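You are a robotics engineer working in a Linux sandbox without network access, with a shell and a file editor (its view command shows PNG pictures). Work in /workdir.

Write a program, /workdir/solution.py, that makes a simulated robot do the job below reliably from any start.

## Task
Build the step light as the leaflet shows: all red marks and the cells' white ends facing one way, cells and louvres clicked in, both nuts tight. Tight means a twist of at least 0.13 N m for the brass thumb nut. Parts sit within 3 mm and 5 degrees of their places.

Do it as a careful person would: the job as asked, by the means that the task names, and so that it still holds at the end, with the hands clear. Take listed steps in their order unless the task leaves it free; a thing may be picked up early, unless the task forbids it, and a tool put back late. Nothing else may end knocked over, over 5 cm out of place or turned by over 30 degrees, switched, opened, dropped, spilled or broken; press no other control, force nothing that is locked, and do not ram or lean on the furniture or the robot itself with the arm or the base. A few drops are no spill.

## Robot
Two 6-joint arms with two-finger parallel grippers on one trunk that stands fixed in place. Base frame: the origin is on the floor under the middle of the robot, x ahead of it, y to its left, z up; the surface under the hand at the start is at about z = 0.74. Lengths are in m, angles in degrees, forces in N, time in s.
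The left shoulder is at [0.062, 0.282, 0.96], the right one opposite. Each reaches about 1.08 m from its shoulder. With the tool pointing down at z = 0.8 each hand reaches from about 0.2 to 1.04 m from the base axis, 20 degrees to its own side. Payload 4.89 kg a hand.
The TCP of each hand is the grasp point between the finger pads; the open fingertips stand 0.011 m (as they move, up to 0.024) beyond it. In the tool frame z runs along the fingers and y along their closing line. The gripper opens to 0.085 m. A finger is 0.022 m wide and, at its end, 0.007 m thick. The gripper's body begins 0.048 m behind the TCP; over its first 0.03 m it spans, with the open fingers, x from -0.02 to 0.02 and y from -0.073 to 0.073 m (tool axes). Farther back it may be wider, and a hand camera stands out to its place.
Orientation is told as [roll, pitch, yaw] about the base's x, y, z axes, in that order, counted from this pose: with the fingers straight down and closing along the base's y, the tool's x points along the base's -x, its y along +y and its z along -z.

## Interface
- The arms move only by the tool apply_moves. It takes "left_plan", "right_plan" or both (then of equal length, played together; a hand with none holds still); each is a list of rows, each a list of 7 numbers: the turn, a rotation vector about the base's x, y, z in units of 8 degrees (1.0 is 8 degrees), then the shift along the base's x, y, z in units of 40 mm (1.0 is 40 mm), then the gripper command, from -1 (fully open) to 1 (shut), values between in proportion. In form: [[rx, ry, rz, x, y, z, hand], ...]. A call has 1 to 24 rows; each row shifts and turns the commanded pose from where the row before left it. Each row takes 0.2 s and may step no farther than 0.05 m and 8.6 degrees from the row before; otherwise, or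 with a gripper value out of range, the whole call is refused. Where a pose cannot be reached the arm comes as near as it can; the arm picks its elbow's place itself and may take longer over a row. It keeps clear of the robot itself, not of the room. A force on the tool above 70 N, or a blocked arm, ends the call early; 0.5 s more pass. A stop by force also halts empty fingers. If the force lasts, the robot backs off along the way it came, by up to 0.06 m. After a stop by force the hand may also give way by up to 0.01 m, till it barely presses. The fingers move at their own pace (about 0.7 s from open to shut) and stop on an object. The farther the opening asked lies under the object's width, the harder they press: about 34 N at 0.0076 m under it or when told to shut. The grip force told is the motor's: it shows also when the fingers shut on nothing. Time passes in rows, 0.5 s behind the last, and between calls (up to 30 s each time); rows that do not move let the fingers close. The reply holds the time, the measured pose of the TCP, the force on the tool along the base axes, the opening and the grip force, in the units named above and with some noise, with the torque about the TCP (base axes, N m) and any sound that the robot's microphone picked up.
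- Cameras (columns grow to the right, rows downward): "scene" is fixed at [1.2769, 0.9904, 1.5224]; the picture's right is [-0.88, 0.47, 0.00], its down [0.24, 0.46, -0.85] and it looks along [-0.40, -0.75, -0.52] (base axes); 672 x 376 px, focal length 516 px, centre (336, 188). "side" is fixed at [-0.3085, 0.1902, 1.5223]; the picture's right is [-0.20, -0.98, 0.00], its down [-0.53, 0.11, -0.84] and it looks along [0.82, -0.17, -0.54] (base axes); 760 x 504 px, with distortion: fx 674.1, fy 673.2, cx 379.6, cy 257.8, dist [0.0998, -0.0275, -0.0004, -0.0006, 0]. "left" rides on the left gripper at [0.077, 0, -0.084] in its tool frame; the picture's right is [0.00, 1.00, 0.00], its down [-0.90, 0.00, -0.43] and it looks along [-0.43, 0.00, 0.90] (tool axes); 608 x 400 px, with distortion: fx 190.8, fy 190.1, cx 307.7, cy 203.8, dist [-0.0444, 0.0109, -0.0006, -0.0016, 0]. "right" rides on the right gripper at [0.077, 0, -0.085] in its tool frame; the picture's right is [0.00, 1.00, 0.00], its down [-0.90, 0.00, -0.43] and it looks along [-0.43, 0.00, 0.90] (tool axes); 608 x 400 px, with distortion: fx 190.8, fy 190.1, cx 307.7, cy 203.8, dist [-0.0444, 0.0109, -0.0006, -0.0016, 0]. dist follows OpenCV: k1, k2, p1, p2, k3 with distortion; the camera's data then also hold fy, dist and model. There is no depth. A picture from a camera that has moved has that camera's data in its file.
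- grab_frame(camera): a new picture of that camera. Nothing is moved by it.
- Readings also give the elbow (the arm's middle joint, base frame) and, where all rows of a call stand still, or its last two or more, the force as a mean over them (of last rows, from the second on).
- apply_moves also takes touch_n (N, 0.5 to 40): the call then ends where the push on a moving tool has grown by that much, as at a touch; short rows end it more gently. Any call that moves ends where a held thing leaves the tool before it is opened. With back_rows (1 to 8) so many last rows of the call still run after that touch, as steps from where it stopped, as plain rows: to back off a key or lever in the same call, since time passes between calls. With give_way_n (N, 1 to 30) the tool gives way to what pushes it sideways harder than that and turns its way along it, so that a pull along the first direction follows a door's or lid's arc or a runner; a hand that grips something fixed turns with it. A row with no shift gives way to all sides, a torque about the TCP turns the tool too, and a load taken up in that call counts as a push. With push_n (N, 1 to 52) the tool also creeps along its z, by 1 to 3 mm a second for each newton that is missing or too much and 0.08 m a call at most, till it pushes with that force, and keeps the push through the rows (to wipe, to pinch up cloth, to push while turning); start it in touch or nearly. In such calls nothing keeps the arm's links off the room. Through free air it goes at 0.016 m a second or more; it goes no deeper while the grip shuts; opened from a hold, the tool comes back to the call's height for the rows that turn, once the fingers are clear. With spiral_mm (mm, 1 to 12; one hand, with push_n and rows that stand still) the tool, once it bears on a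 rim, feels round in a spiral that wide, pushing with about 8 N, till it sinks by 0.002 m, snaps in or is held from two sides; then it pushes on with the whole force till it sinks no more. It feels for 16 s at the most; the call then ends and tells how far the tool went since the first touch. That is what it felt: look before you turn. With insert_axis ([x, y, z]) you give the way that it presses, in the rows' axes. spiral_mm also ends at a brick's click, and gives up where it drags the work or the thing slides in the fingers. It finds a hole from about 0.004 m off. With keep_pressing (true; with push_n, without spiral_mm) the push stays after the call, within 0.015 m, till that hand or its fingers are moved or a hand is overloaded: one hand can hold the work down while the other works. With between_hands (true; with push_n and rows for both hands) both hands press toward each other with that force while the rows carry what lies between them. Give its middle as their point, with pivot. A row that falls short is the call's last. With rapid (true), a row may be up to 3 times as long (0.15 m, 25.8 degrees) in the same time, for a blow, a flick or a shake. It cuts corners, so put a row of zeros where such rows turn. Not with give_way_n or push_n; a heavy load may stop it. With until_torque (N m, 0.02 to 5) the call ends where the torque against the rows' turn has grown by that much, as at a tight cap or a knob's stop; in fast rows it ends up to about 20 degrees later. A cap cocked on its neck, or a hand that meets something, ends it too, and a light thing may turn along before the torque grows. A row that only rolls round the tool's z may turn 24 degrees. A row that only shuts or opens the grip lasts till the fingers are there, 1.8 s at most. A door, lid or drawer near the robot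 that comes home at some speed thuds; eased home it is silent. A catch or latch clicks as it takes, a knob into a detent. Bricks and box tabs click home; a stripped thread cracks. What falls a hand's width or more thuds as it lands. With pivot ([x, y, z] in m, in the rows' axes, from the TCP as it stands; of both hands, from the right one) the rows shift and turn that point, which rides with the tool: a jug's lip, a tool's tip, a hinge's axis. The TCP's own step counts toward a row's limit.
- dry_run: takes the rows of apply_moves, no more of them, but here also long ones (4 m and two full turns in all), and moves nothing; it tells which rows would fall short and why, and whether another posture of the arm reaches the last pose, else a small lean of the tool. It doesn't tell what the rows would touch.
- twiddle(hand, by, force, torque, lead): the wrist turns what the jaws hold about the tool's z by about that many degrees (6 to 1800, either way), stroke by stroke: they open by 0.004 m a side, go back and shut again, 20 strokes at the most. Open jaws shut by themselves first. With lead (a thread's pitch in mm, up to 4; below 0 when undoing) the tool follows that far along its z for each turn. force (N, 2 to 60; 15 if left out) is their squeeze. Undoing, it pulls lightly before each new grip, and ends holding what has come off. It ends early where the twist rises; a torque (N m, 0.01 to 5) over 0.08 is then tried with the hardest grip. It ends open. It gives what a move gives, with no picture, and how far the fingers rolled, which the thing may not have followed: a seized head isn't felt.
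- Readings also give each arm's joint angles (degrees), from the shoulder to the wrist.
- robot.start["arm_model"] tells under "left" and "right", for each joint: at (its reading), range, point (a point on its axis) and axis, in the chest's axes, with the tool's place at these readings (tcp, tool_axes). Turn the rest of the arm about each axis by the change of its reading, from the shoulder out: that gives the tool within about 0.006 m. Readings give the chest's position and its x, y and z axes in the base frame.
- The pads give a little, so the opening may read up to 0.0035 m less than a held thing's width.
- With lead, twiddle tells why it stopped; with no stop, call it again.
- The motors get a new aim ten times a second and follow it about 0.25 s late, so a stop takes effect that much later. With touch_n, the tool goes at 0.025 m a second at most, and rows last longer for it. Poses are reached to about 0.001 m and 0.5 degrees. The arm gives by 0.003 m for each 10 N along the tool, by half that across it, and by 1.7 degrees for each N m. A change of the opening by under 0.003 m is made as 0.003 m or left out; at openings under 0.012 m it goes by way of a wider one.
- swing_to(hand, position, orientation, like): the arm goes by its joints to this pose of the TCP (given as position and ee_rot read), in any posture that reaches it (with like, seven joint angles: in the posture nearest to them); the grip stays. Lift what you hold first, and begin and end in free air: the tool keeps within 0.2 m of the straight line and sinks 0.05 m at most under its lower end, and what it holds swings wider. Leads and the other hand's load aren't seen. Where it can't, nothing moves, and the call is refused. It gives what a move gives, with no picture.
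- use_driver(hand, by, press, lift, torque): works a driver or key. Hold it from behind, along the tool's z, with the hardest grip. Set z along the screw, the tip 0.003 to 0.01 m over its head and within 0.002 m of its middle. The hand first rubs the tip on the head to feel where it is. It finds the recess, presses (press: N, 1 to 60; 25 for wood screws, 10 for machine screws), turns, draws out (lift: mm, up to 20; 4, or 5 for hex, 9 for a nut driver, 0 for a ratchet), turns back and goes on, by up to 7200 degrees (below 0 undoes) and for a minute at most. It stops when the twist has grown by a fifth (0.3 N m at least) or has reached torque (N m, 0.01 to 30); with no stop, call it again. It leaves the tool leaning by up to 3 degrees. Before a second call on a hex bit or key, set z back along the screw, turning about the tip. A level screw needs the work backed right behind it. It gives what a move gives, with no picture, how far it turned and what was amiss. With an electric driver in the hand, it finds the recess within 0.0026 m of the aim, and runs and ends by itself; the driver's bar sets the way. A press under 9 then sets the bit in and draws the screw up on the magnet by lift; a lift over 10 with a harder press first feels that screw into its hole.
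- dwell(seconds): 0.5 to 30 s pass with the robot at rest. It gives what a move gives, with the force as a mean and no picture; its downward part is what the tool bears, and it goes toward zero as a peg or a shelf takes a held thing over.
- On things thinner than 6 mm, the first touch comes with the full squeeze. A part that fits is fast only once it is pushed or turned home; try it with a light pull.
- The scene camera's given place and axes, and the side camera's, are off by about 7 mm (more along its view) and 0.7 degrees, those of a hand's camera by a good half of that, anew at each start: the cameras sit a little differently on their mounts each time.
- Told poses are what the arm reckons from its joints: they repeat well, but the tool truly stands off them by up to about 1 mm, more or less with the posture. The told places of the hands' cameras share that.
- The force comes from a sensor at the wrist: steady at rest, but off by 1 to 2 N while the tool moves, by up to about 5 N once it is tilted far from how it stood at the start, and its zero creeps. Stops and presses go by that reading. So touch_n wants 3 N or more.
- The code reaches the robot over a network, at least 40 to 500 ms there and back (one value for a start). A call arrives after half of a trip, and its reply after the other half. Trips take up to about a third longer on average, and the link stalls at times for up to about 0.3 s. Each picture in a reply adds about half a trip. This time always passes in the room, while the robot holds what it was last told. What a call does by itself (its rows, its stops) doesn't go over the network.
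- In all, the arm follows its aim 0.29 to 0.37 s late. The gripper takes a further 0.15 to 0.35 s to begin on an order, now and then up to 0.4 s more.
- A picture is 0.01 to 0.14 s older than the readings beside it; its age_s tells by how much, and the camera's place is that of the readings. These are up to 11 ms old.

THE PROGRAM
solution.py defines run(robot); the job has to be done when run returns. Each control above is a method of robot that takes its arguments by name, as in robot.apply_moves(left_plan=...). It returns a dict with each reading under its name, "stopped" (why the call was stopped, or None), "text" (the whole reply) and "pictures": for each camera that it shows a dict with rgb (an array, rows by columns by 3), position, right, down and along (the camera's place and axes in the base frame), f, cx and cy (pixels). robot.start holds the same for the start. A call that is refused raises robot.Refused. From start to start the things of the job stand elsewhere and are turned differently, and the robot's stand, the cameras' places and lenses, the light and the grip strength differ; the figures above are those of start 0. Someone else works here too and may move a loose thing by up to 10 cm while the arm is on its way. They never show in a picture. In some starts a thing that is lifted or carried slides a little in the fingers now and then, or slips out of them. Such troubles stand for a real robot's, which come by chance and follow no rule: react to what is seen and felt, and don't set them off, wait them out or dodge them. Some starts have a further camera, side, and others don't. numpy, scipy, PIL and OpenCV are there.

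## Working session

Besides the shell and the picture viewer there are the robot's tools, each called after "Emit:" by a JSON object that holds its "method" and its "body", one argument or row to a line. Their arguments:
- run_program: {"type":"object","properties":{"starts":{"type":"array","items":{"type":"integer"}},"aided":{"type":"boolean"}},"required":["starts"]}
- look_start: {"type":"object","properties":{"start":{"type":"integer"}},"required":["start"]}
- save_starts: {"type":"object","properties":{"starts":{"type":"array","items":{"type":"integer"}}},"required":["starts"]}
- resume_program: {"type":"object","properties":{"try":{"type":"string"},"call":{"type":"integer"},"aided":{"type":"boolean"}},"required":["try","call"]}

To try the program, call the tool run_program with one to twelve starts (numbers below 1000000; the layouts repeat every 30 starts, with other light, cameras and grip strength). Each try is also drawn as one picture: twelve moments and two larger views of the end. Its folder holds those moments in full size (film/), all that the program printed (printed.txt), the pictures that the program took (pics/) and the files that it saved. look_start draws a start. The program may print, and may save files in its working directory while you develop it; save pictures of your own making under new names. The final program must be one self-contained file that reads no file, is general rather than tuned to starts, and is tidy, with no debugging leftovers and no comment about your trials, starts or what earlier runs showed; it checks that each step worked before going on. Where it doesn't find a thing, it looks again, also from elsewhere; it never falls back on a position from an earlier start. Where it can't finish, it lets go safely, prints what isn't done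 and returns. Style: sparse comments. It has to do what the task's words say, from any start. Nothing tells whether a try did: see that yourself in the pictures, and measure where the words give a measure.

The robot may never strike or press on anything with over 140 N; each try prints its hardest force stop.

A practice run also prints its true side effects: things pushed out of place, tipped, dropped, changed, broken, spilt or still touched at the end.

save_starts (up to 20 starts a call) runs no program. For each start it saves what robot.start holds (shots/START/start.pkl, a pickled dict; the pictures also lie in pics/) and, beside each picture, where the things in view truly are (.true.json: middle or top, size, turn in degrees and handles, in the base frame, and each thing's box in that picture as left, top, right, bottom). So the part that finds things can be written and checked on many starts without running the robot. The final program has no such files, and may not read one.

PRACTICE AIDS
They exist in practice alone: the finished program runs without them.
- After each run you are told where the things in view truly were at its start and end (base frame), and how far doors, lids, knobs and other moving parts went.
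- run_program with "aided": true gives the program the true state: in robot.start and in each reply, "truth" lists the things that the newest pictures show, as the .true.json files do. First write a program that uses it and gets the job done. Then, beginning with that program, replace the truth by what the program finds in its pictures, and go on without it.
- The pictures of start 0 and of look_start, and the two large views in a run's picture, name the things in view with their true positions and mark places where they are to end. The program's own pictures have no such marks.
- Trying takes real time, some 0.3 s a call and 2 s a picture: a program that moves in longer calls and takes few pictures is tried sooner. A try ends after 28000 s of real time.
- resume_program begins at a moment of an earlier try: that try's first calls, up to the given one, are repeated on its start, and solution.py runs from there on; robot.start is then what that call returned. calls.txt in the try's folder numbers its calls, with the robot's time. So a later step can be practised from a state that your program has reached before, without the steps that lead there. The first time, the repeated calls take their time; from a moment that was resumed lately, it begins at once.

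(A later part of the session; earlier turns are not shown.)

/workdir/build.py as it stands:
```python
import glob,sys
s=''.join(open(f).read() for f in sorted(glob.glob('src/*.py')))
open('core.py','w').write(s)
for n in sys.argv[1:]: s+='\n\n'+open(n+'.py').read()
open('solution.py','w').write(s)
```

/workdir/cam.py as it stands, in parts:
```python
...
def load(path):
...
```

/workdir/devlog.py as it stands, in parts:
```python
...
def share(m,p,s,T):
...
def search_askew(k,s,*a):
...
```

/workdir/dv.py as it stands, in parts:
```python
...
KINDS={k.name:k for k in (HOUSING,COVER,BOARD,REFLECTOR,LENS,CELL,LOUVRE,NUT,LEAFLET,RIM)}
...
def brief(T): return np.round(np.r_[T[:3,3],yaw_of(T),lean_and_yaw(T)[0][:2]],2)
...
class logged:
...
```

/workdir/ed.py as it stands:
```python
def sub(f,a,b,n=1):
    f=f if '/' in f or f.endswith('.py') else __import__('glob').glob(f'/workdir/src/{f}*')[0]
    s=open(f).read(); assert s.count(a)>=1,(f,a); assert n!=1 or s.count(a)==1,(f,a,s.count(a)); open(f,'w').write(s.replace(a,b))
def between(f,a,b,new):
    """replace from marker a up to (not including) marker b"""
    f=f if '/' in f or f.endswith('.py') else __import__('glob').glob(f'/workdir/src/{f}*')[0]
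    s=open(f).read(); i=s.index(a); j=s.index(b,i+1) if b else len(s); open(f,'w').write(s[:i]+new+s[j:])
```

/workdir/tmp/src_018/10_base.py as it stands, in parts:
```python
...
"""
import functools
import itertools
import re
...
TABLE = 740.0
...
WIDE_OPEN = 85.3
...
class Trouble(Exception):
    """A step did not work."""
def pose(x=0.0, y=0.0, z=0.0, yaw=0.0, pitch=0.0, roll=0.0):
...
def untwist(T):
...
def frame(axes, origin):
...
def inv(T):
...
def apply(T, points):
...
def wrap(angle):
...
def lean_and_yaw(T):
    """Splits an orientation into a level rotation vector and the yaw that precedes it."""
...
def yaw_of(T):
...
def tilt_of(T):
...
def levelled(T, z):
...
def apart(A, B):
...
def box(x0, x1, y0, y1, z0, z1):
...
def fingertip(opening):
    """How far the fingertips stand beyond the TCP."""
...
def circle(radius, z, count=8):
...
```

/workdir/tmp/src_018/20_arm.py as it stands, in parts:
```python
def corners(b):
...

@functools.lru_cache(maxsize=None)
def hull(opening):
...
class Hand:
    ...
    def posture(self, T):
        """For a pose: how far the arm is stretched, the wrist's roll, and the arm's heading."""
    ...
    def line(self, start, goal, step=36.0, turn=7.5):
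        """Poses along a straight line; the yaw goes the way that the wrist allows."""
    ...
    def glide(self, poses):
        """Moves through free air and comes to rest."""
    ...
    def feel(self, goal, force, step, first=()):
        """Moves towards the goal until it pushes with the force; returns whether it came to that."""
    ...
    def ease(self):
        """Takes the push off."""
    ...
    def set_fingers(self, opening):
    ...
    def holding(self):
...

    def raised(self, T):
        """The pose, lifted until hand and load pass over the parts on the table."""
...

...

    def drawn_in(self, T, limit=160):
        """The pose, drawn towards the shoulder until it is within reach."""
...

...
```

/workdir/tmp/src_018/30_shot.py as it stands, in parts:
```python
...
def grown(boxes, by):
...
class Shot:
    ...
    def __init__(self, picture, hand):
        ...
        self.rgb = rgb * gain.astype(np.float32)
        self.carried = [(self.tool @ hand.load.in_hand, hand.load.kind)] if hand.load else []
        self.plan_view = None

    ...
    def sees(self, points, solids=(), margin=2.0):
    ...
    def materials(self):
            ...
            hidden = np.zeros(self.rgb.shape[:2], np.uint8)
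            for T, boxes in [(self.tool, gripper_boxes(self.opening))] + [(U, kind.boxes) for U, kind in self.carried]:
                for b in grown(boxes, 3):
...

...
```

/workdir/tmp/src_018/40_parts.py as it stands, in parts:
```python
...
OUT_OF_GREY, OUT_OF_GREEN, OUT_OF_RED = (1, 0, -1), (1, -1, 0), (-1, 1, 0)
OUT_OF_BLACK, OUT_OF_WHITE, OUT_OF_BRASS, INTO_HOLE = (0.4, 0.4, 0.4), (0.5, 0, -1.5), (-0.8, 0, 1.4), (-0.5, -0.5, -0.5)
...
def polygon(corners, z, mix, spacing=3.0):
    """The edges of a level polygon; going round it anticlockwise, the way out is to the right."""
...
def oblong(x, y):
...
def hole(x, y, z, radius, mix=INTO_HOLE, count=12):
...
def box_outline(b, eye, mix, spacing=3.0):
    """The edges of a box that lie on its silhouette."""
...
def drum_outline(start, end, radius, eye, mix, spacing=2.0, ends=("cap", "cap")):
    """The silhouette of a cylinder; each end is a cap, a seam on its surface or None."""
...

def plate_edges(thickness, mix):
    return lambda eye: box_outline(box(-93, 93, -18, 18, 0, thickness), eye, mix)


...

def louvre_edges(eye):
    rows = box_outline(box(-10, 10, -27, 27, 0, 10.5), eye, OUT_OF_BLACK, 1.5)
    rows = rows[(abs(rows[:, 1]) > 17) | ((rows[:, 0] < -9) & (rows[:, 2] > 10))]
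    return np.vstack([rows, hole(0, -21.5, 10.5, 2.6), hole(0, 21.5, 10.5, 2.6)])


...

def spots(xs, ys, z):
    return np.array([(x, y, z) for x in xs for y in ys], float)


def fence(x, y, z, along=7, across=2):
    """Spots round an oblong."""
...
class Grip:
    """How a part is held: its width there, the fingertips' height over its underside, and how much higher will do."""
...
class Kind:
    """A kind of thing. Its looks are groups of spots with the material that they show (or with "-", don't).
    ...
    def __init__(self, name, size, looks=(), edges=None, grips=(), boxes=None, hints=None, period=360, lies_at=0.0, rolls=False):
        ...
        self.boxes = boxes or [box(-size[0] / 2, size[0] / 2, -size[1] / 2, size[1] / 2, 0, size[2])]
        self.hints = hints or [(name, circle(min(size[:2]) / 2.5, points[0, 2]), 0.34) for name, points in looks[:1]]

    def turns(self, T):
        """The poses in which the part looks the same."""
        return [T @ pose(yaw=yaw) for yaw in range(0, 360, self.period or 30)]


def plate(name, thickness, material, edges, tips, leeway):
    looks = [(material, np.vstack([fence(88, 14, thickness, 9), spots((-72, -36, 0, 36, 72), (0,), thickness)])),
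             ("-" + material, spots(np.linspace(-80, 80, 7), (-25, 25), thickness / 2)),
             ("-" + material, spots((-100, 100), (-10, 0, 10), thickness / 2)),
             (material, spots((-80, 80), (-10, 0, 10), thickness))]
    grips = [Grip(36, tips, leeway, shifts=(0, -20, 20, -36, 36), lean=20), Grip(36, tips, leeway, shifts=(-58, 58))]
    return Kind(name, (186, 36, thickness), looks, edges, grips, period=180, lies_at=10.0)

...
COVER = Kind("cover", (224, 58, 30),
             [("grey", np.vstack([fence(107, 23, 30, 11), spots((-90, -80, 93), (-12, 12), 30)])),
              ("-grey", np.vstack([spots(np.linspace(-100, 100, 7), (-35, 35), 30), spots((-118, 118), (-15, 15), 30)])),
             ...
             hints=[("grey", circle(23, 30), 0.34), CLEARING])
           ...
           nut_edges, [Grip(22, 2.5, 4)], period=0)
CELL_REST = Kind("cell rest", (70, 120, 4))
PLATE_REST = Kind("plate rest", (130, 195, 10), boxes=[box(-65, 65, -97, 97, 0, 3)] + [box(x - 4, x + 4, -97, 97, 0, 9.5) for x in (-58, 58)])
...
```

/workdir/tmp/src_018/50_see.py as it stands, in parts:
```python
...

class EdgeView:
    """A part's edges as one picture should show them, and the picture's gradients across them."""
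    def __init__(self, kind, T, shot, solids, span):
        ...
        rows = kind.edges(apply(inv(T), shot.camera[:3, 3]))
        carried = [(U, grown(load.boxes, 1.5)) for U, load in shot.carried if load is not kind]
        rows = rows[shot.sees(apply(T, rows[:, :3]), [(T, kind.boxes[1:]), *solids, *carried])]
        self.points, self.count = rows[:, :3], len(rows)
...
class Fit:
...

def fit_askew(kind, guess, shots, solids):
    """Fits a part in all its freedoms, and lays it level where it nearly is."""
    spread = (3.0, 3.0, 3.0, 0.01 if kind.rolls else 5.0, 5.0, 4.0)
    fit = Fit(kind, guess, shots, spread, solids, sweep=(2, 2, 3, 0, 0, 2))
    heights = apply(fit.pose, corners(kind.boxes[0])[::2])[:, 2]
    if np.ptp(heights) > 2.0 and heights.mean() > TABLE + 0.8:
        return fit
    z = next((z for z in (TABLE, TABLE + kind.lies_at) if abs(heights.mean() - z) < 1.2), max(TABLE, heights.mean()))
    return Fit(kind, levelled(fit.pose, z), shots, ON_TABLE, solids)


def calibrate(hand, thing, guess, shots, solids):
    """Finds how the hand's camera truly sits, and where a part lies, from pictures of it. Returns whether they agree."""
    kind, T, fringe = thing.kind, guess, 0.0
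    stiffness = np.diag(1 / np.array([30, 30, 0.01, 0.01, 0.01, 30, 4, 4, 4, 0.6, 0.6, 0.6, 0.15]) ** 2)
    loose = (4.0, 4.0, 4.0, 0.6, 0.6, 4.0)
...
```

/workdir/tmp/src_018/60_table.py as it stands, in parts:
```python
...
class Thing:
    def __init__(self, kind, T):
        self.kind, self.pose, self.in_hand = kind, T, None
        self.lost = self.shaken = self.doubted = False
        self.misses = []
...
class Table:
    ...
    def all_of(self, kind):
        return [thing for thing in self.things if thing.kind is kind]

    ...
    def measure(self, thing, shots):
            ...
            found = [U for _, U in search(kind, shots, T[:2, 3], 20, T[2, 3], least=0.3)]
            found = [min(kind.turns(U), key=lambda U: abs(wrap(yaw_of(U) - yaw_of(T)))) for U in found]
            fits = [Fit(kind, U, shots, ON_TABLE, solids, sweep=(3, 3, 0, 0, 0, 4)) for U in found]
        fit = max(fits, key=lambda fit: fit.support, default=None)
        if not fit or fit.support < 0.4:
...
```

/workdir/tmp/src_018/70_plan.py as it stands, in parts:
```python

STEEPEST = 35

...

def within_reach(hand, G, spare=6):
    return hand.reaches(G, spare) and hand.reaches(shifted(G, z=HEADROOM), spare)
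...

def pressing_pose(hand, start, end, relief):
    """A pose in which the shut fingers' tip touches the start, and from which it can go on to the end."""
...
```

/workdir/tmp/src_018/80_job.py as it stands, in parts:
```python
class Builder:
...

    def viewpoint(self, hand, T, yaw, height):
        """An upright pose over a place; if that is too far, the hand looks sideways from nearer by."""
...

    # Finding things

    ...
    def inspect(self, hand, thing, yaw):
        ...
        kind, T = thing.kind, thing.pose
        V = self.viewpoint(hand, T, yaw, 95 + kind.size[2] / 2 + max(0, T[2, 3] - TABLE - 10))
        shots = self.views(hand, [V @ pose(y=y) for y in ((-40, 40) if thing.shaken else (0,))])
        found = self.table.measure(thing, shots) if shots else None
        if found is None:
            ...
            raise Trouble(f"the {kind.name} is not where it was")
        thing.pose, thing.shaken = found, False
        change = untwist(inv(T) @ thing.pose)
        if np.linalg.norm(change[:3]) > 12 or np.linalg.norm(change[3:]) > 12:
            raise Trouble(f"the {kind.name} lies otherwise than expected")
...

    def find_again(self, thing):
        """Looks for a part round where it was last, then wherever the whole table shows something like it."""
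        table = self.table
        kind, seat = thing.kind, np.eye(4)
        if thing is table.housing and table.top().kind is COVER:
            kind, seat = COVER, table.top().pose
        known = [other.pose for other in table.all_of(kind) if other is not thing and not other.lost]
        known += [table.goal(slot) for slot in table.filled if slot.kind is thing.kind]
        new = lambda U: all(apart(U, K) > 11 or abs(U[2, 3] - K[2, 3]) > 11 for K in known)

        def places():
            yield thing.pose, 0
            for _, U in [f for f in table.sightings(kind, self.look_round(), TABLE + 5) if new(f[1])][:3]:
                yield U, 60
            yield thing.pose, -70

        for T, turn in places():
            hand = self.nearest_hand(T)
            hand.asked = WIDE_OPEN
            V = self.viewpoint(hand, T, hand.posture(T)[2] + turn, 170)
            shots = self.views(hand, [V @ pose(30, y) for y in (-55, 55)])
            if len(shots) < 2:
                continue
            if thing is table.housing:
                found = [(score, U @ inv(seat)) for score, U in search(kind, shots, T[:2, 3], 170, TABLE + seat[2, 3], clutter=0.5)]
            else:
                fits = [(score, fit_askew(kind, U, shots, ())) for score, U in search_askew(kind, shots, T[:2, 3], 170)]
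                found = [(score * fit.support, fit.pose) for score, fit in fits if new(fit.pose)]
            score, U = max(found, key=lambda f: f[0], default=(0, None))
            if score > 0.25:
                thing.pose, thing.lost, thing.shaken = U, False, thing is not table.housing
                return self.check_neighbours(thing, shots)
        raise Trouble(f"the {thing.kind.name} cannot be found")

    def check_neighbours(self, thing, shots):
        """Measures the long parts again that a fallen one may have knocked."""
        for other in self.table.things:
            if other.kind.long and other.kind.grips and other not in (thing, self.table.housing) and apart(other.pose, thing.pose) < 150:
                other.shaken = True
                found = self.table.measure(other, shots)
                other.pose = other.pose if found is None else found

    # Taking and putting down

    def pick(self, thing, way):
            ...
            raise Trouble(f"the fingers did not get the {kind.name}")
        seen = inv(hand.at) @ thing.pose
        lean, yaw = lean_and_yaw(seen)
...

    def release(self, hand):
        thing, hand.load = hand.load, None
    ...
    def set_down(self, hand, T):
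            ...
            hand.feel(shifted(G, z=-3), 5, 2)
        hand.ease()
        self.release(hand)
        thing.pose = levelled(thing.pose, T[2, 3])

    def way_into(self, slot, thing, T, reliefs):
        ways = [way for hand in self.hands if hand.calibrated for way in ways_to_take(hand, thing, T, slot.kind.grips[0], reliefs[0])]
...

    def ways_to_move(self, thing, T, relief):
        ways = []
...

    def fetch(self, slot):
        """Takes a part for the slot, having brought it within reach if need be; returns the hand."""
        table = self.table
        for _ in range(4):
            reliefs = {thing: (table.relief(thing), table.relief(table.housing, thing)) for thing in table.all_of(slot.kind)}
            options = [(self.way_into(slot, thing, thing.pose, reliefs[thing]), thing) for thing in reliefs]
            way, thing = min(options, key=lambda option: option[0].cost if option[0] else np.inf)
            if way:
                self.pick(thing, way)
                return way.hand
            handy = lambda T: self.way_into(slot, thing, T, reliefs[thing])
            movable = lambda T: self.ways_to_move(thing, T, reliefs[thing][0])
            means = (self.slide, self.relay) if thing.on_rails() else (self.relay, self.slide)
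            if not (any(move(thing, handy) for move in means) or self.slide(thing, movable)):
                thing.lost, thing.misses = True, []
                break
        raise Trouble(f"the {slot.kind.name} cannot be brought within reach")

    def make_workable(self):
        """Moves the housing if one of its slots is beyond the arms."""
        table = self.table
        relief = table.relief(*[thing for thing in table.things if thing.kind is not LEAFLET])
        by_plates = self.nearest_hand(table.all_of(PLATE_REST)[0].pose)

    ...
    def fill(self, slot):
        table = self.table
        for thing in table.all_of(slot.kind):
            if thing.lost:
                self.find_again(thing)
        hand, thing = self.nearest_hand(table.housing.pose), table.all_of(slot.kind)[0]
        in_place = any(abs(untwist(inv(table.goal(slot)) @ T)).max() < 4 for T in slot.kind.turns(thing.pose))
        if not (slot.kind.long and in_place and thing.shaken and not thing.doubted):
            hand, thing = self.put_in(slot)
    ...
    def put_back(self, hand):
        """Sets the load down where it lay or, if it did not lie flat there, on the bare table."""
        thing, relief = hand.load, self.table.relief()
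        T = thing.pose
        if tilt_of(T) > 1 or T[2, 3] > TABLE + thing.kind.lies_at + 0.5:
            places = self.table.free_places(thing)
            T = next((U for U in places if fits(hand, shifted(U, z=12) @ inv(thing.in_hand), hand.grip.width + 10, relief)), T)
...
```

```bash
cd /workdir && cat > tmp/e1.py <<'E'
from ed import *
sub('10','import functools\n','import copy\nimport functools\n')
# shots: masks
sub('30','self.carried = [(self.tool @ hand.load.in_hand, hand.load.kind)] if hand.load else []','self.masked = [(self.tool @ hand.load.in_hand, hand.load.kind)] if hand.load else []')
sub('30','for U, kind in self.carried]','for U, kind in self.masked]')
sub('50','''        carried = [(U, grown(load.boxes, 1.5)) for U, load in shot.carried if load is not kind]
        rows = rows[shot.sees(apply(T, rows[:, :3]), [(T, kind.boxes[1:]), *solids, *carried])]''',
'''        masked = [(U, grown(other.boxes, 1.5)) for U, other in shot.masked if other is not kind]
        rows = rows[shot.sees(apply(T, rows[:, :3]), [(T, kind.boxes[1:]), *solids, *masked])]''')
between('50','def fit_askew','def calibrate','''def fit_askew(kind, guess, shots, solids):
    """Fits a part in all its freedoms, and lays it level where that fits as well."""
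    spread = (3.0, 3.0, 3.0, 0.01 if kind.rolls else 5.0, 5.0, 4.0)
    fit = Fit(kind, guess, shots, spread, solids, sweep=(2, 2, 3, 0, 0, 2))
    heights = apply(fit.pose, corners(kind.boxes[0])[::2])[:, 2]
    middle = max(TABLE, heights.mean())
    z = min((TABLE, TABLE + kind.lies_at), key=lambda z: abs(middle - z))
    level = Fit(kind, levelled(fit.pose, z), shots, ON_TABLE, solids)
    flat = np.ptp(heights) < 2.0 or middle < TABLE + 0.8
    if (flat and abs(middle - z) < 1.2) or (abs(heights - z).max() < 4.5 and level.support > fit.support - 0.02):
        return level
    return Fit(kind, levelled(fit.pose, middle), shots, ON_TABLE, solids) if flat else fit


''')
# parts
sub('40','''def louvre_edges(eye):
    rows = box_outline(box(-10, 10, -27, 27, 0, 10.5), eye, OUT_OF_BLACK, 1.5)
    rows = rows[(abs(rows[:, 1]) > 17) | ((rows[:, 0] < -9) & (rows[:, 2] > 10))]
    return np.vstack([rows, hole(0, -21.5, 10.5, 2.6), hole(0, 21.5, 10.5, 2.6)])
''','''def louvre_edges(eye, upright=True):
    rows = box_outline(box(-10, 10, -27, 27, 0, 10.5), eye, OUT_OF_BLACK, 1.5)
    rows = rows[(abs(rows[:, 1]) > 17) | (upright & (rows[:, 0] < -9) & (rows[:, 2] > 10))]
    return np.vstack([rows, hole(0, -21.5, 10.5, 2.6), hole(0, 21.5, 10.5, 2.6)])


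def standing_louvre_edges(eye):
    rows = box_outline(box(-5.25, 5.25, -27, 27, 0, 20), eye, OUT_OF_BLACK, 1.5)
    return rows[abs(rows[:, 1]) > 17]
''')
sub('40','''def spots(xs, ys, z):''','''def standing_nut_edges(eye):
    return drum_outline((-6, 0, 11), (6, 0, 11), 10.8, eye, OUT_OF_BRASS, 1.5)


def spots(xs, ys, z):''')
sub('40','''def plate_edges(''','''def overturned_cover_edges(eye):
    return np.vstack([box_outline(box(-112, 112, -29, 29, 5, 35), eye, OUT_OF_GREY), polygon(oblong(70, 14)[::-1], 6.5, OUT_OF_GREY)])


def plate_edges(''')
sub('40','''        self.hints = hints or [(name, circle(min(size[:2]) / 2.5, points[0, 2]), 0.34) for name, points in looks[:1]]
''','''        self.hints = hints or [(name, circle(min(size[:2]) / 2.5, points[0, 2]), 0.34) for name, points in looks[:1]]
        self.part, self.aspects, self.back = self, [self], None

    def add_aspect(self, size, looks, edges, grips, tip=0, **more):
        """Adds a way that the part may lie after a fall. A small part is righted by tipping it so far about its y."""
        aspect = Kind(self.name, size, looks, edges, grips, period=180, **more)
        aspect.part = self
        aspect.tipped = pose(z=abs(pose(pitch=tip)[2, :3]) @ aspect.size / 2, pitch=tip) @ pose(z=-size[2] / 2)
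        self.aspects.append(aspect)

    def add_back(self, features):
        """Adds a plate's other side, which is plain where its face has features."""
        self.back, self.features = copy.copy(self), features
''')
sub('40','''CELL_REST = Kind''','''
BOARD.add_back(spots((-54, -18, 18, 54), (0,), 2))
REFLECTOR.add_back(np.vstack([circle(7.5, 10, 6) + (x, 0, 0) for x in (-54, -18, 18, 54)]))
COVER.add_aspect((224, 58, 35),
                 [("grey", np.vstack([fence(100, 21, 15, 11), spots((-90, -80, 80, 90), (-12, 12), 8)])),
                  ("-grey", np.vstack([spots(np.linspace(-100, 100, 7), (-35, 35), 35), spots((-118, 118), (-15, 15), 35)])),
                  ("wood", spots((-36, 0, 36), (-6, 0, 6), 6)), ("-red", spots((-80, -77, 77, 80), (-2.5, 2.5), 30))],
                 overturned_cover_edges, [Grip(58, 19, 7, shifts=(0, -15, 15, -30, 30), lean=15)], hints=COVER.hints)
LOUVRE.add_aspect(LOUVRE.size,
                  [("black", spots((-6, 0, 6), (-22, -11, 0, 11, 22), 7)), LOUVRE.looks[1],
                   ("-red", spots((-7.5, 7.5), (-11, -4, 4, 11), 4))],
                  functools.partial(louvre_edges, upright=False), [Grip(54, 1.5, 4, (0, -4, 4), 50), LOUVRE.grips[1]], tip=80)
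LOUVRE.add_aspect((10.5, 54, 20),
                  [("black", np.vstack([spots((-2.5, 2.5), (-24, -20, 20, 24), z) for z in (2, 18)])),
                   ("wood", np.vstack([spots((-14, 14), (-22, -8, 8, 22), 10), spots((0,), (-37, 37), 10)])),
                   ("-wood", spots((0,), (-12, -6, 0, 6, 12), 10))],
                  standing_louvre_edges, [Grip(54, 6, 5, (0, -4, 4), 35), Grip(10.5, 6, 6, (-21, 21), yaws=(90, 270))], tip=60)
NUT.add_aspect((12, 22, 22), [("brass", np.vstack([spots((-3, 3), (-6, 0, 6), z) for z in (5, 17)])),
                              ("-brass", fence(14, 17, 11, 2)), ("wood", circle(24, 11, 10))],
               standing_nut_edges, [Grip(22, 3, 4, (0, -4, 4), 35), Grip(12, 6, 6, yaws=(90, 270))], tip=60, rolls=True)

CELL_REST = Kind''')
# table
sub('60','self.lost = self.shaken = self.doubted = False','self.lost = self.strayed = self.shaken = self.doubted = False')
sub('60','if thing.kind is kind]','if thing.kind.part is kind]')
sub('60','''            found = [min(kind.turns(U), key=lambda U: abs(wrap(yaw_of(U) - yaw_of(T)))) for U in found]
            fits = [Fit(kind, U, shots, ON_TABLE, solids, sweep=(3, 3, 0, 0, 0, 4)) for U in found]
''','''            fits = [Fit(kind, kind.turned_like(U, T), shots, ON_TABLE, solids, sweep=(3, 3, 0, 0, 0, 4)) for U in found]
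''')
sub('40','''        return [T @ pose(yaw=yaw) for yaw in range(0, 360, self.period or 30)]
''','''        return [T @ pose(yaw=yaw) for yaw in range(0, 360, self.period or 30)]

    def turned_like(self, T, other):
        return max(self.turns(T), key=lambda U: U[:3, 0] @ other[:3, 0])
''')
sub('50','''class EdgeView:''','''def side_shown(plate, shots, T):
    """The plate or its back, whichever the pictures show."""
    material, plain = plate.looks[0]
    return plate.back if share(material, plate.features, shots, T) > 0.6 * share(material, plain, shots, T) else plate


class EdgeView:''')
# plan
between('70','@functools.lru_cache','def within_reach','''def hold_of(grip, pitch, shift, yaw):
    """A pose of the hand in the part's frame. A leaning pad grips near its low corner."""
    sine = np.sin(np.radians(pitch))
    tips = grip.tips + (11 - 12 * abs(sine)) * abs(sine)
    return pose(yaw=yaw) @ pose(shift, 0, tips, pitch=pitch) @ pose(-12 * sine, 0, fingertip(grip.width))


@functools.lru_cache(maxsize=None)
def holds(grip, lean):
    """The holds of a grip, each with how awkward it is."""
    return [(abs(pitch) + abs(shift) / 3, hold_of(grip, pitch, shift, yaw))
            for pitch, shift, yaw in itertools.product(range(-lean, lean + 1, 5), grip.shifts, grip.yaws)]


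''')
sub('70','STEEPEST = 35','STEEPEST, TAKER_PITCH = 35, 50')
sub('70','''def pressing_pose''','''def meeting(giver, taker, relief):
    """Where two hands lean towards each other to pass a long part over: their poses, and the part's other side up."""
    thing = giver.load
    lean = (180 - TAKER_PITCH + lean_and_yaw(thing.in_hand)[0][1]) / 2
    shift = -thing.in_hand[0, 3]
    for x, y in itertools.product((600, 520, 680), (0, -80, 80)):
        G = pose(x, y, 960, -90 * giver.side, -lean)
        P = G @ thing.in_hand @ pose(z=thing.kind.size[2], roll=180)
        H = P @ hold_of(thing.kind.part.grips[0], TAKER_PITCH, shift - np.copysign(60, shift), 0 if P[2, 0] > 0 else 180)
        if all(fits(hand, T @ pose(z=back), WIDE_OPEN, relief) for hand, T in ((giver, G), (taker, H)) for back in (0, 70)):
            return G, H, P
    raise Trouble("there is no room to turn a part over")


def pressing_pose''')
# job
between('80','    def viewpoint(','    # Finding things','''    def viewpoints(self, hand, T, yaw, height, offsets, ahead=0):
        """Upright poses side by side over a place; if that is too far, the hand looks sideways from nearer by."""
        V = pose(*T[:2, 3], TABLE + height, yaw)
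        if hand.drawn_in(V, 35) is not None:
            return [V @ pose(ahead, y) for y in offsets]
        heading = hand.posture(V)[2]
        V = pose(*T[:2, 3], TABLE + height + 20, heading + (90 if wrap(yaw - heading) > 0 else -90))
        return [V @ pose(ahead + x) for x in offsets]

''')
sub('20','def drawn_in(self, T, limit=160)','def drawn_in(self, T, limit=220)')
between('80','        V = self.viewpoint(hand, T, yaw, 95','        found = self.table.measure(thing, shots) if','''        height = 95 + kind.size[2] / 2 + max(0, T[2, 3] - TABLE - 10)
        shots = self.views(hand, self.viewpoints(hand, T, yaw, height, (-40, 40) if thing.shaken else (0,)))
''')
sub('80','''        thing.pose, thing.shaken = found, False
        change = untwist(inv(T) @ thing.pose)
        if np.linalg''','''        if thing.shaken and kind.part.back:
            thing.kind = side_shown(kind.part, shots, found)
        thing.pose, thing.shaken = found, False
        change = untwist(inv(T) @ thing.pose)
        if thing.kind is not kind or np.linalg''')
between('80','    def find_again','    # Taking and putting','''    def find_again(self, thing):
        """Looks for a part round where it was last, then wherever the whole table shows something like it."""
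        table, part = self.table, thing.kind.part
        covered = thing is table.housing and table.top().kind is COVER
        kinds, seat = ([COVER], table.top().pose) if covered else (part.aspects, np.eye(4))
        known = [(other.pose, other.kind) for other in table.all_of(part) if other is not thing and not other.lost]
        known += [(table.goal(slot), part) for slot in table.filled if slot.kind is part]
        new = lambda U: all(apart(U, K) > 11 or abs(U[2, 3] - K[2, 3]) > 11 for K, _ in known)

        def masked(shots):
            for shot in shots:
                shot.masked += known
            return shots

        def places():
            yield thing.pose, 0
            shots = masked(self.look_round())
            found = [f for kind in kinds for f in table.sightings(kind, shots, TABLE + 5) if new(f[1])]
            for _, U in sorted(found, key=lambda f: -f[0])[:4]:
                yield U, 60
            yield thing.pose, -70

        for T, turn in places():
            hand = self.nearest_hand(T)
            hand.asked = WIDE_OPEN
            shots = masked(self.views(hand, self.viewpoints(hand, T, hand.posture(T)[2] + turn, 170, (-55, 55), 30)))
            if len(shots) < 2:
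                continue
            if thing is table.housing:
                found = [(score, part, U @ inv(seat)) for score, U in search(kinds[0], shots, T[:2, 3], 170, TABLE + seat[2, 3], clutter=0.5)]
            else:
                fits = [(score, kind, fit_askew(kind, U, shots, ())) for kind in kinds for score, U in search_askew(kind, shots, T[:2, 3], 170)]
                found = [(score * fit.support, kind, fit.pose) for score, kind, fit in fits if new(fit.pose)]
            score, kind, U = max(found, key=lambda f: f[0], default=(0, None, None))
            if score > 0.25:
                thing.kind, thing.pose = kind, kind.turned_like(U, thing.pose)
                thing.lost, thing.strayed, thing.shaken = False, True, thing is not table.housing
                return self.check_neighbours(thing, shots)
        raise Trouble(f"the {part.name} cannot be found")

    def check_neighbours(self, thing, shots):
        """Measures the long parts again that a fallen one may have knocked."""
        for other in self.table.things:
            if other.kind.long and other.kind.grips and other not in (thing, self.table.housing) and apart(other.pose, thing.pose) < 150:
                still = Fit(other.kind, other.pose, shots, ON_TABLE, self.table.beside(other))
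                if still.support < 0.7:
                    other.shaken = True
                    found = self.table.measure(other, shots)
                    other.pose = other.pose if found is None else found

''')
between('80','        seen = inv(hand.at) @ thing.pose','    def release','''        hand.take(thing, thing.pose)

''')
sub('20','''    def raised(self, T):''','''    def take(self, thing, T):
        """Notes that the fingers have shut on a thing that lay at T; they centre it and square it."""
        seen = inv(self.at) @ T
        lean, yaw = lean_and_yaw(seen)
        thing.in_hand = pose(seen[0, 3], 0, seen[2, 3], pitch=lean[1]) @ pose(yaw=90 * round(yaw / 90))
        self.load = thing

    def raised(self, T):''')
between('80','    def way_into','    def ways_to_move','''    def way_on(self, slot, thing, T, reliefs):
        """The best way to take a part that lies at T into the slot or, if it has fallen over, to right it."""
        kind = thing.kind
        ways = [way for hand in self.hands if hand.calibrated for way in ways_to_take(hand, thing, T, kind.grips[0], reliefs[0])]
        if kind is slot.kind:
            return best_way(ways, self.table.goal(slot), reliefs[1])
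        if kind.long:
            return min(ways, key=lambda way: way.cost, default=None)
        if T[2, 3] > TABLE + 1.5:
            return None
        return best_way([way for way in ways if way.pose[:3, 0] @ T[:3, 0] > 0], T @ kind.tipped, reliefs[0])

    def tip(self, hand):
        """Sets the load down on an edge, so that it falls on to its next side."""
        thing, T = hand.load, hand.load.pose
        self.set_down(hand, T @ thing.kind.tipped)
        thing.pose, thing.lost, thing.misses = T, True, []

    def turn_over(self, giver):
        """Passes the load to the other hand, which takes it from behind and lays it down."""
        thing, taker = giver.load, next(hand for hand in self.hands if hand is not giver)
        G, H, P = meeting(giver, taker, self.table.relief())
        self.travel(giver, G)
        taker.grip = thing.kind.part.grips[0]
        taker.asked = taker.grip.width + 20
        self.go(taker, H @ pose(z=70))
        if not taker.feel(H, 6, 5):
            taker.set_fingers(taker.grip.width - 9)
        passed = taker.holding()
        leaver = giver if passed else taker
        if passed:
            thing.kind, thing.strayed, giver.load = thing.kind.part, True, None
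            taker.take(thing, P)
        leaver.set_fingers(leaver.grip.width + 20)
        leaver.glide(leaver.line(leaver.aim, leaver.aim @ pose(z=70), 15))
        self.put_back(taker if passed else giver)
        thing.lost, thing.misses = True, []

''')
between('80','    def fetch','    def make_workable','''    def fetch(self, slot):
        """Takes a part for the slot, having brought it within reach and righted it if need be; returns the hand."""
        table = self.table
        for _ in range(7):
            self.find_lost(slot.kind)
            reliefs = {thing: (table.relief(thing), table.relief(table.housing, thing)) for thing in table.all_of(slot.kind)}
            options = [(self.way_on(slot, thing, thing.pose, reliefs[thing]), thing) for thing in reliefs]
            way, thing = min(options, key=lambda option: option[0].cost if option[0] else np.inf)
            if way:
                self.pick(thing, way)
                if thing.kind is slot.kind:
                    return way.hand
                (self.turn_over if thing.kind.long else self.tip)(way.hand)
                continue
            handy = lambda T: self.way_on(slot, thing, T, reliefs[thing])
            movable = lambda T: self.ways_to_move(thing, T, reliefs[thing][0])
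            means = (self.slide, self.relay) if thing.on_rails() else (self.relay, self.slide)
            if not (any(move(thing, handy) for move in means) or self.slide(thing, movable)):
                thing.lost, thing.misses = True, []
                break
        raise Trouble(f"the {slot.kind.name} cannot be brought within reach")

''')
sub('80','''    def check_neighbours(''','''    def find_lost(self, part):
        for thing in self.table.all_of(part):
            if thing.lost:
                self.find_again(thing)

    def check_neighbours(''')
sub('80','''        for thing in table.all_of(slot.kind):
            if thing.lost:
                self.find_again(thing)
        hand, thing =''','''        self.find_lost(slot.kind)
        hand, thing =''')
sub('80','if not (slot.kind.long and in_place and thing.shaken and not thing.doubted):','if not (slot.kind.long and in_place and self.may_stay(thing)):') if 0 else None
sub('80','''        hand.ease()
        return not slot.clicks or (hand.clicks > clicks and gap() < 2.5)
''','''        home = not slot.clicks or gap() < 2.5
        hand.ease()
        if slot.clicks and not (home and hand.clicks > clicks):
            raise Trouble(f"the {slot.kind.name} did not click in")
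        return True
''')
sub('80','''        """Sets the load down where it lay or, if it did not lie flat there, on the bare table."""''','''        """Sets the load down where it lay or, if it had strayed there, on the bare table."""''')
sub('80','        if tilt_of(T) > 1 or T[2, 3] > TABLE + thing.kind.lies_at + 0.5:\n','        if thing.strayed:\n')
E
PYTHONPATH=. python3 tmp/e1.py && sed -i 's/\.carried/.masked/g' dv.py mock.py tmp/v*.py; grep -n "viewpoint(\|way_into\|carried" -r src mock.py devlog.py; python3 build.py devlog xf && python3 -c "import core" && cat mock.py | head -70
```

```text
"""Kinematic mock with perfect perception: exercises planner and job logic."""
import sys,types,time,pickle,glob,traceback
import dv,core
from core import *
from dv import truth,KINDS,brief
real=dict(search=core.search,Fit=core.Fit,share=core.share,sight=core.Table.sightings)
def overview(s):
    if 1<=s<=12: return dv.survey_shots(s)
    g=glob.glob(f'runs/*_start{s}/fits.pkl')
    return dv.logged(g[0].split('/')[1])[:6] if g else None
class Mock:
    class Refused(Exception): pass
    def __init__(m,s):
        m.start=pickle.load(open(f'shots/{s}/start.pkl','rb'))
        m.things=[types.SimpleNamespace(kind=KINDS[k],pose=shifted(T,z=1 if k=='cell' else 0),done=False) for k,T in truth(s) if k in KINDS and k!='leaflet']
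        m.H={n:Hand(m,n) for n in('left','right')}; m.at={n:h.aim.copy() for n,h in m.H.items()}; m.w={n:85.3 for n in m.H}; m.held={n:None for n in m.H}
        m.calls=m.rows=m.pics=0; m.time=0
    def reply(m,stopped=None,text=''):
        r=dict(stopped=stopped,text=text)
        for n,T in m.at.items():
            r[n+'_position']=T[:3,3]/1000; r[n+'_ee_rot']=Rotation.from_matrix(T[:3,:3]).as_euler('xyz',degrees=True); r[n+'_gripper_width']=m.w[n]/1000
        return r
    def support(m,t,P):
        B=[x for x in m.things if x.kind is HOUSING][0]
        for sl in SLOTS:
            if sl.kind is t.kind and apart(B.pose@sl.pose,P)<1.2: return TABLE+sl.pose[2,3]+(5.5 if t.kind is NUT else 0),sl
        return TABLE,None
    def apply_moves(m,left_plan=None,right_plan=None,touch_n=None):
        n='left' if left_plan else 'right'; rows=left_plan or right_plan; m.calls+=1; m.time+=1; text=''
        assert len(rows)<=24
        for r in rows:
            r=np.array(r); m.time+=max(.2,np.linalg.norm(r[3:6])*40/25 if touch_n else 0)
            assert np.linalg.norm(r[:3])*8<=8.6 and np.linalg.norm(r[3:6])*40<=50,r
            T=m.at[n].copy(); T[:3,:3]=Rotation.from_rotvec(r[:3]*8,degrees=True).as_matrix()@T[:3,:3]; T[:3,3]+=r[3:6]*40
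            st,roll,_=m.H[n].posture(T)
            if st>816.5 or abs(roll)>175: print('   UNREACHABLE',st,roll); return m.reply(None,'out of reach')
            ask=85.3*(1-r[6])/2
            if m.held[n] and ask>m.w[n]+1: m.held[n]=None
            if not m.held[n]:
                tip=apply(T,[0,0,-22])
                for t in m.things:
                    q=apply(inv(t.pose),tip)
                    for k,g in enumerate(t.kind.grips):
                        if ask<g.width<m.w[n]-3 and abs(q[k])<45 and abs(q[1-k])<(9 if t.kind is NUT else 4) and -6<q[2]<t.kind.size[2]+6 and not t.done: m.held[n]=(t,inv(T)@t.pose); m.w[n]=g.width
                if not m.held[n]: m.w[n]=ask
            if m.held[n]:
                t,rel=m.held[n]; P=T@rel; z,sl=m.support(t,P)
                if P[2,3]<z-.01 and touch_n:
                    T[2,3]+=z-P[2,3]; m.at[n]=T; t.pose=T@rel
                    if sl and sl.kind is not NUT: t.done=True
                    return m.reply('touch','heard: snap' if sl and sl.clicks else '')
                t.pose=P
            elif ask<1:
                tip=apply(T,corners(box(-11,11,-7,7,-24,-24))); low=tip[tip[:,2]<tip[:,2].min()+1.5].mean(0); low[2]=tip[:,2].min()
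                for t in m.things:
                    q=apply(inv(t.pose),low)
                    if (abs(q[:2])<t.kind.size[:2]/2+3).all() and q[2]<t.kind.size[2]:
                        if touch_n: T[2,3]+=t.kind.size[2]-q[2]; m.at[n]=T; return m.reply('touch')
                        t.pose=shifted(t.pose,*(T-m.at[n])[:2,3])
            m.at[n]=T
        return m.reply()
    def twiddle(m,hand,**k):
        m.held[hand][0].done=True; m.held[hand]=None; m.w[hand]=32; m.time+=150
        return m.reply('x','fingers rolled: 2000.0 rose to the torque')
def test(s,verbose=False):
    ov=overview(s)
    if ov is None: return
    m=Mock(s); core.search=real['search']
    leaf=core.search(LEAFLET,ov,(800,0),750,TABLE)[0][1]
    def near(kind,c,r): return sorted([t for t in m.things if t.kind is kind and np.hypot(*(t.pose[:2,3]-c))<r],key=lambda t:np.hypot(*(t.pose[:2,3]-c)))
```

```bash
cd /workdir && cat > tmp/fa.py <<'E'
import sys,re,time; sys.path.insert(0,'/workdir')
from dv import *
def tpose(t): return pose(t['centre'][0]*1e3,t['centre'][1]*1e3,t['foot_top_z'][0]*1e3,t['yaw'])
want=sys.argv[2].split(',')
for d in sorted(glob.glob(f'runs/{sys.argv[1]}_start*')):
    try: L=open(d+'/trace.txt').read().split('\n'); S=logged(d[5:])
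    except Exception: continue
    cur=None; n={}
    for l in L:
        m=re.search(r'FIND_AGAIN (\w+)\[([^\]]*)\]',l)
        if m: cur=(m.group(1),np.array(m.group(2).split(),float))
        m=re.search(r'askew \[(\d+), (\d+)\]',l)
        if m and cur and cur[0] in want:
            name,c=cur; cur=None; sh=[S[int(m.group(k))] for k in (1,2)]; part=KINDS[name]
            tr=[t for t in (sh[1].info['truth'] or []) if name in t['name'].split()[-1]]
            if not tr: continue
            tr.sort(key=lambda t:(t['foot_top_z'][0]>0.7875 and not t.get('tilt'))*999+np.hypot(*(tpose(t)[:2,3]-c[:2]))-500*(t.get('tilt',0)>20 and name!='cell'))
            key=tuple(tr[0]['centre'])
            if key in n: continue
            n[key]=1
            for s in sh: s.masked=[(tpose(t),part) for t in tr[1:]]; s.plan_view=None
            t0=time.time(); out=[]
            for k,kind in enumerate(part.aspects):
                f=[(sc,fit_askew(kind,U,sh,())) for sc,U in search_askew(kind,sh,c[:2],170)]
                f=sorted(f,key=lambda x:-x[0]*x[1].support)[:1]
                out+=['%d: %.2f*%.2f %s'%(k,sc,x.support,brief(x.pose).round().astype(int)) for sc,x in f]
            print(d[5:],m.group(1),name,'true',brief(tpose(tr[0]))[:4].astype(int),tr[0].get('tilt'),'|',' | '.join(out),'%.0fs'%(time.time()-t0),flush=True)
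E
(python3 tmp/fa.py '01[78]' louvre > tmp/o1.txt 2>&1 &  python3 tmp/fa.py '01[78]' cover,nut > tmp/o2.txt 2>&1; wait); sed 's/  */ /g' tmp/o1.txt tmp/o2.txt
```

```text
017_start66 88 louvre true [ 738 4 740 -103] 0 | 0: 1.00*0.98 [ 739 4 740 -103 0 0] | 1: 0.92*0.97 [739 4 740 77 0 0] | 2: 1.00*0.63 [739 8 740 77 0 0] 3s
018_start77 89 louvre true [565 1 740 -77] 15 | 0: 1.00*0.76 [567 0 746 -76 -9 -13] | 1: 0.98*0.73 [567 0 746 104 -8 -13] | 2: 1.00*0.66 [565 2 743 98 -4 8] 3s
018_start77 113 louvre true [730 144 740 -47] 180 | 0: 0.16*0.35 [645 174 788 -86 0 0] | 1: 1.00*0.98 [730 144 740 133 0 0] | 2: 0.99*0.77 [727 147 740 133 0 0] 4s
018_start78 88 louvre true [745 2 740 -92] 0 | 0: 1.00*0.99 [744 1 740 -92 0 0] | 1: 0.92*0.99 [744 1 740 88 0 0] | 2: 1.00*0.72 [744 1 740 99 0 0] 3s
018_start78 92 louvre true [ 480 -205 740 114] 0 | 0: 1.00*1.00 [ 480 -205 740 114 0 0] | 1: 0.99*1.00 [ 480 -205 740 114 0 0] | 2: 1.00*0.64 [ 478 -201 740 114 0 0] 5s
018_start78 108 louvre true [591 192 740 30] 0 | 0: 1.00*0.93 [590 192 740 30 0 0] | 1: 1.00*1.00 [591 192 740 30 0 0] | 2: 1.00*0.58 [587 190 740 31 0 0] 4s
018_start80 82 louvre true [ 612 -201 740 -109] 0 | 0: 1.00*0.98 [ 612 -201 740 -109 0 0] | 1: 0.96*0.97 [ 612 -201 740 71 0 0] | 2: 0.99*0.65 [ 614 -197 740 71 0 0] 4s
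018_start80 97 louvre true [769 77 740 -35] 180 | 0: 0.24*0.55 [661 82 740 132 0 0] | 1: 1.00*0.99 [769 77 740 145 0 0] | 2: 1.00*0.60 [771 71 740 145 0 0] 3s
018_start82 109 louvre true [718 -95 740 -44] 7 | 0: 1.00*0.97 [718 -95 743 -43 -6 4] | 1: 0.97*0.96 [718 -95 743 137 -5 5] | 2: 1.00*0.61 [715 -91 740 136 0 0] 3s
018_start83 78 louvre true [708 96 740 41] 90 | 0: 0.20*0.18 [679 -20 789 96 -6 0] | 1: 0.60*0.50 [711 98 747 40 -4 2] | 2: 0.84*0.89 [708 96 740 41 0 0] 2s
018_start75 91 cover true [610 170 740 59] 180 | 0: 0.43*0.23 [ 614 237 775 -127 25 -16] | 1: 1.00*0.65 [610 171 740 59 0 0] 4s
018_start75 107 cover true [620 184 740 60] 180 | 0: 0.33*0.41 [697 138 759 59 -6 -3] | 1: 1.00*0.82 [620 184 740 60 0 0] 4s
018_start75 131 cover true [630 200 740 59] 180 | 0: 0.46*0.44 [697 137 759 58 -6 -3] | 1: 1.00*0.84 [630 200 742 59 -1 0] 4s
018_start75 147 cover true [630 201 740 59] 180 | 0: 0.49*0.43 [698 138 759 59 -5 -2] | 1: 1.00*0.83 [631 201 740 59 0 0] 4s
018_start75 167 cover true [633 206 740 60] 180 | 0: 0.44*0.41 [698 137 758 58 -6 -3] | 1: 1.00*0.82 [633 206 740 60 0 0] 4s
018_start75 197 cover true [630 215 740 60] 180 | 0: 0.39*0.22 [521 230 802 143 -2 15] | 1: 1.00*0.77 [630 215 740 60 0 0] 4s
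018_start75 223 cover true [626 224 740 60] 180 | 0: 0.43*0.23 [512 198 758 150 9 1] | 1: 1.00*0.78 [626 224 740 60 0 0] 4s
018_start77 67 cover true [801 -58 740 -59] 0 | 0: 1.00*0.79 [801 -58 740 -58 0 0] | 1: 1.00*0.52 [801 -57 740 121 0 0] 4s
018_start77 72 cover true [764 42 740 -72] 0 | 0: 1.00*0.80 [765 42 740 -72 0 0] | 1: 0.98*0.45 [765 43 764 109 4 -9] 4s
018_start79 63 cover true [826 -15 740 92] 15 | 0: 0.98*0.80 [822 -12 764 92 9 12] | 1: 0.97*0.39 [827 -5 787 92 8 9] 4s
018_start79 93 nut true [640 137 740 120] 0 | 0: 1.00*1.00 [640 138 740 0 0 0] | 1: 1.00*0.44 [641 138 740 112 0 0] 1s
018_start79 103 nut true [ 738 -170 740 -126] 0 | 0: 1.00*0.98 [ 737 -170 740 3 0 0] | 1: 1.00*0.57 [ 737 -171 740 90 0 0] 1s
018_start80 72 cover true [712 29 758 -45] 0 | 0: 1.00*0.85 [712 29 758 -45 0 0] | 1: 0.59*0.47 [712 29 753 135 0 0] 3s
018_start82 124 nut true [739 59 740 -87] 0 | 0: 1.00*0.97 [740 59 740 -4 0 0] | 1: 1.00*0.80 [737 60 740 144 0 0] 2s
018_start83 73 cover true [ 739 41 758 -139] 0 | 0: 0.95*0.89 [ 739 41 757 -138 0 0] | 1: 0.59*0.26 [743 45 779 41 3 2] 2s
```

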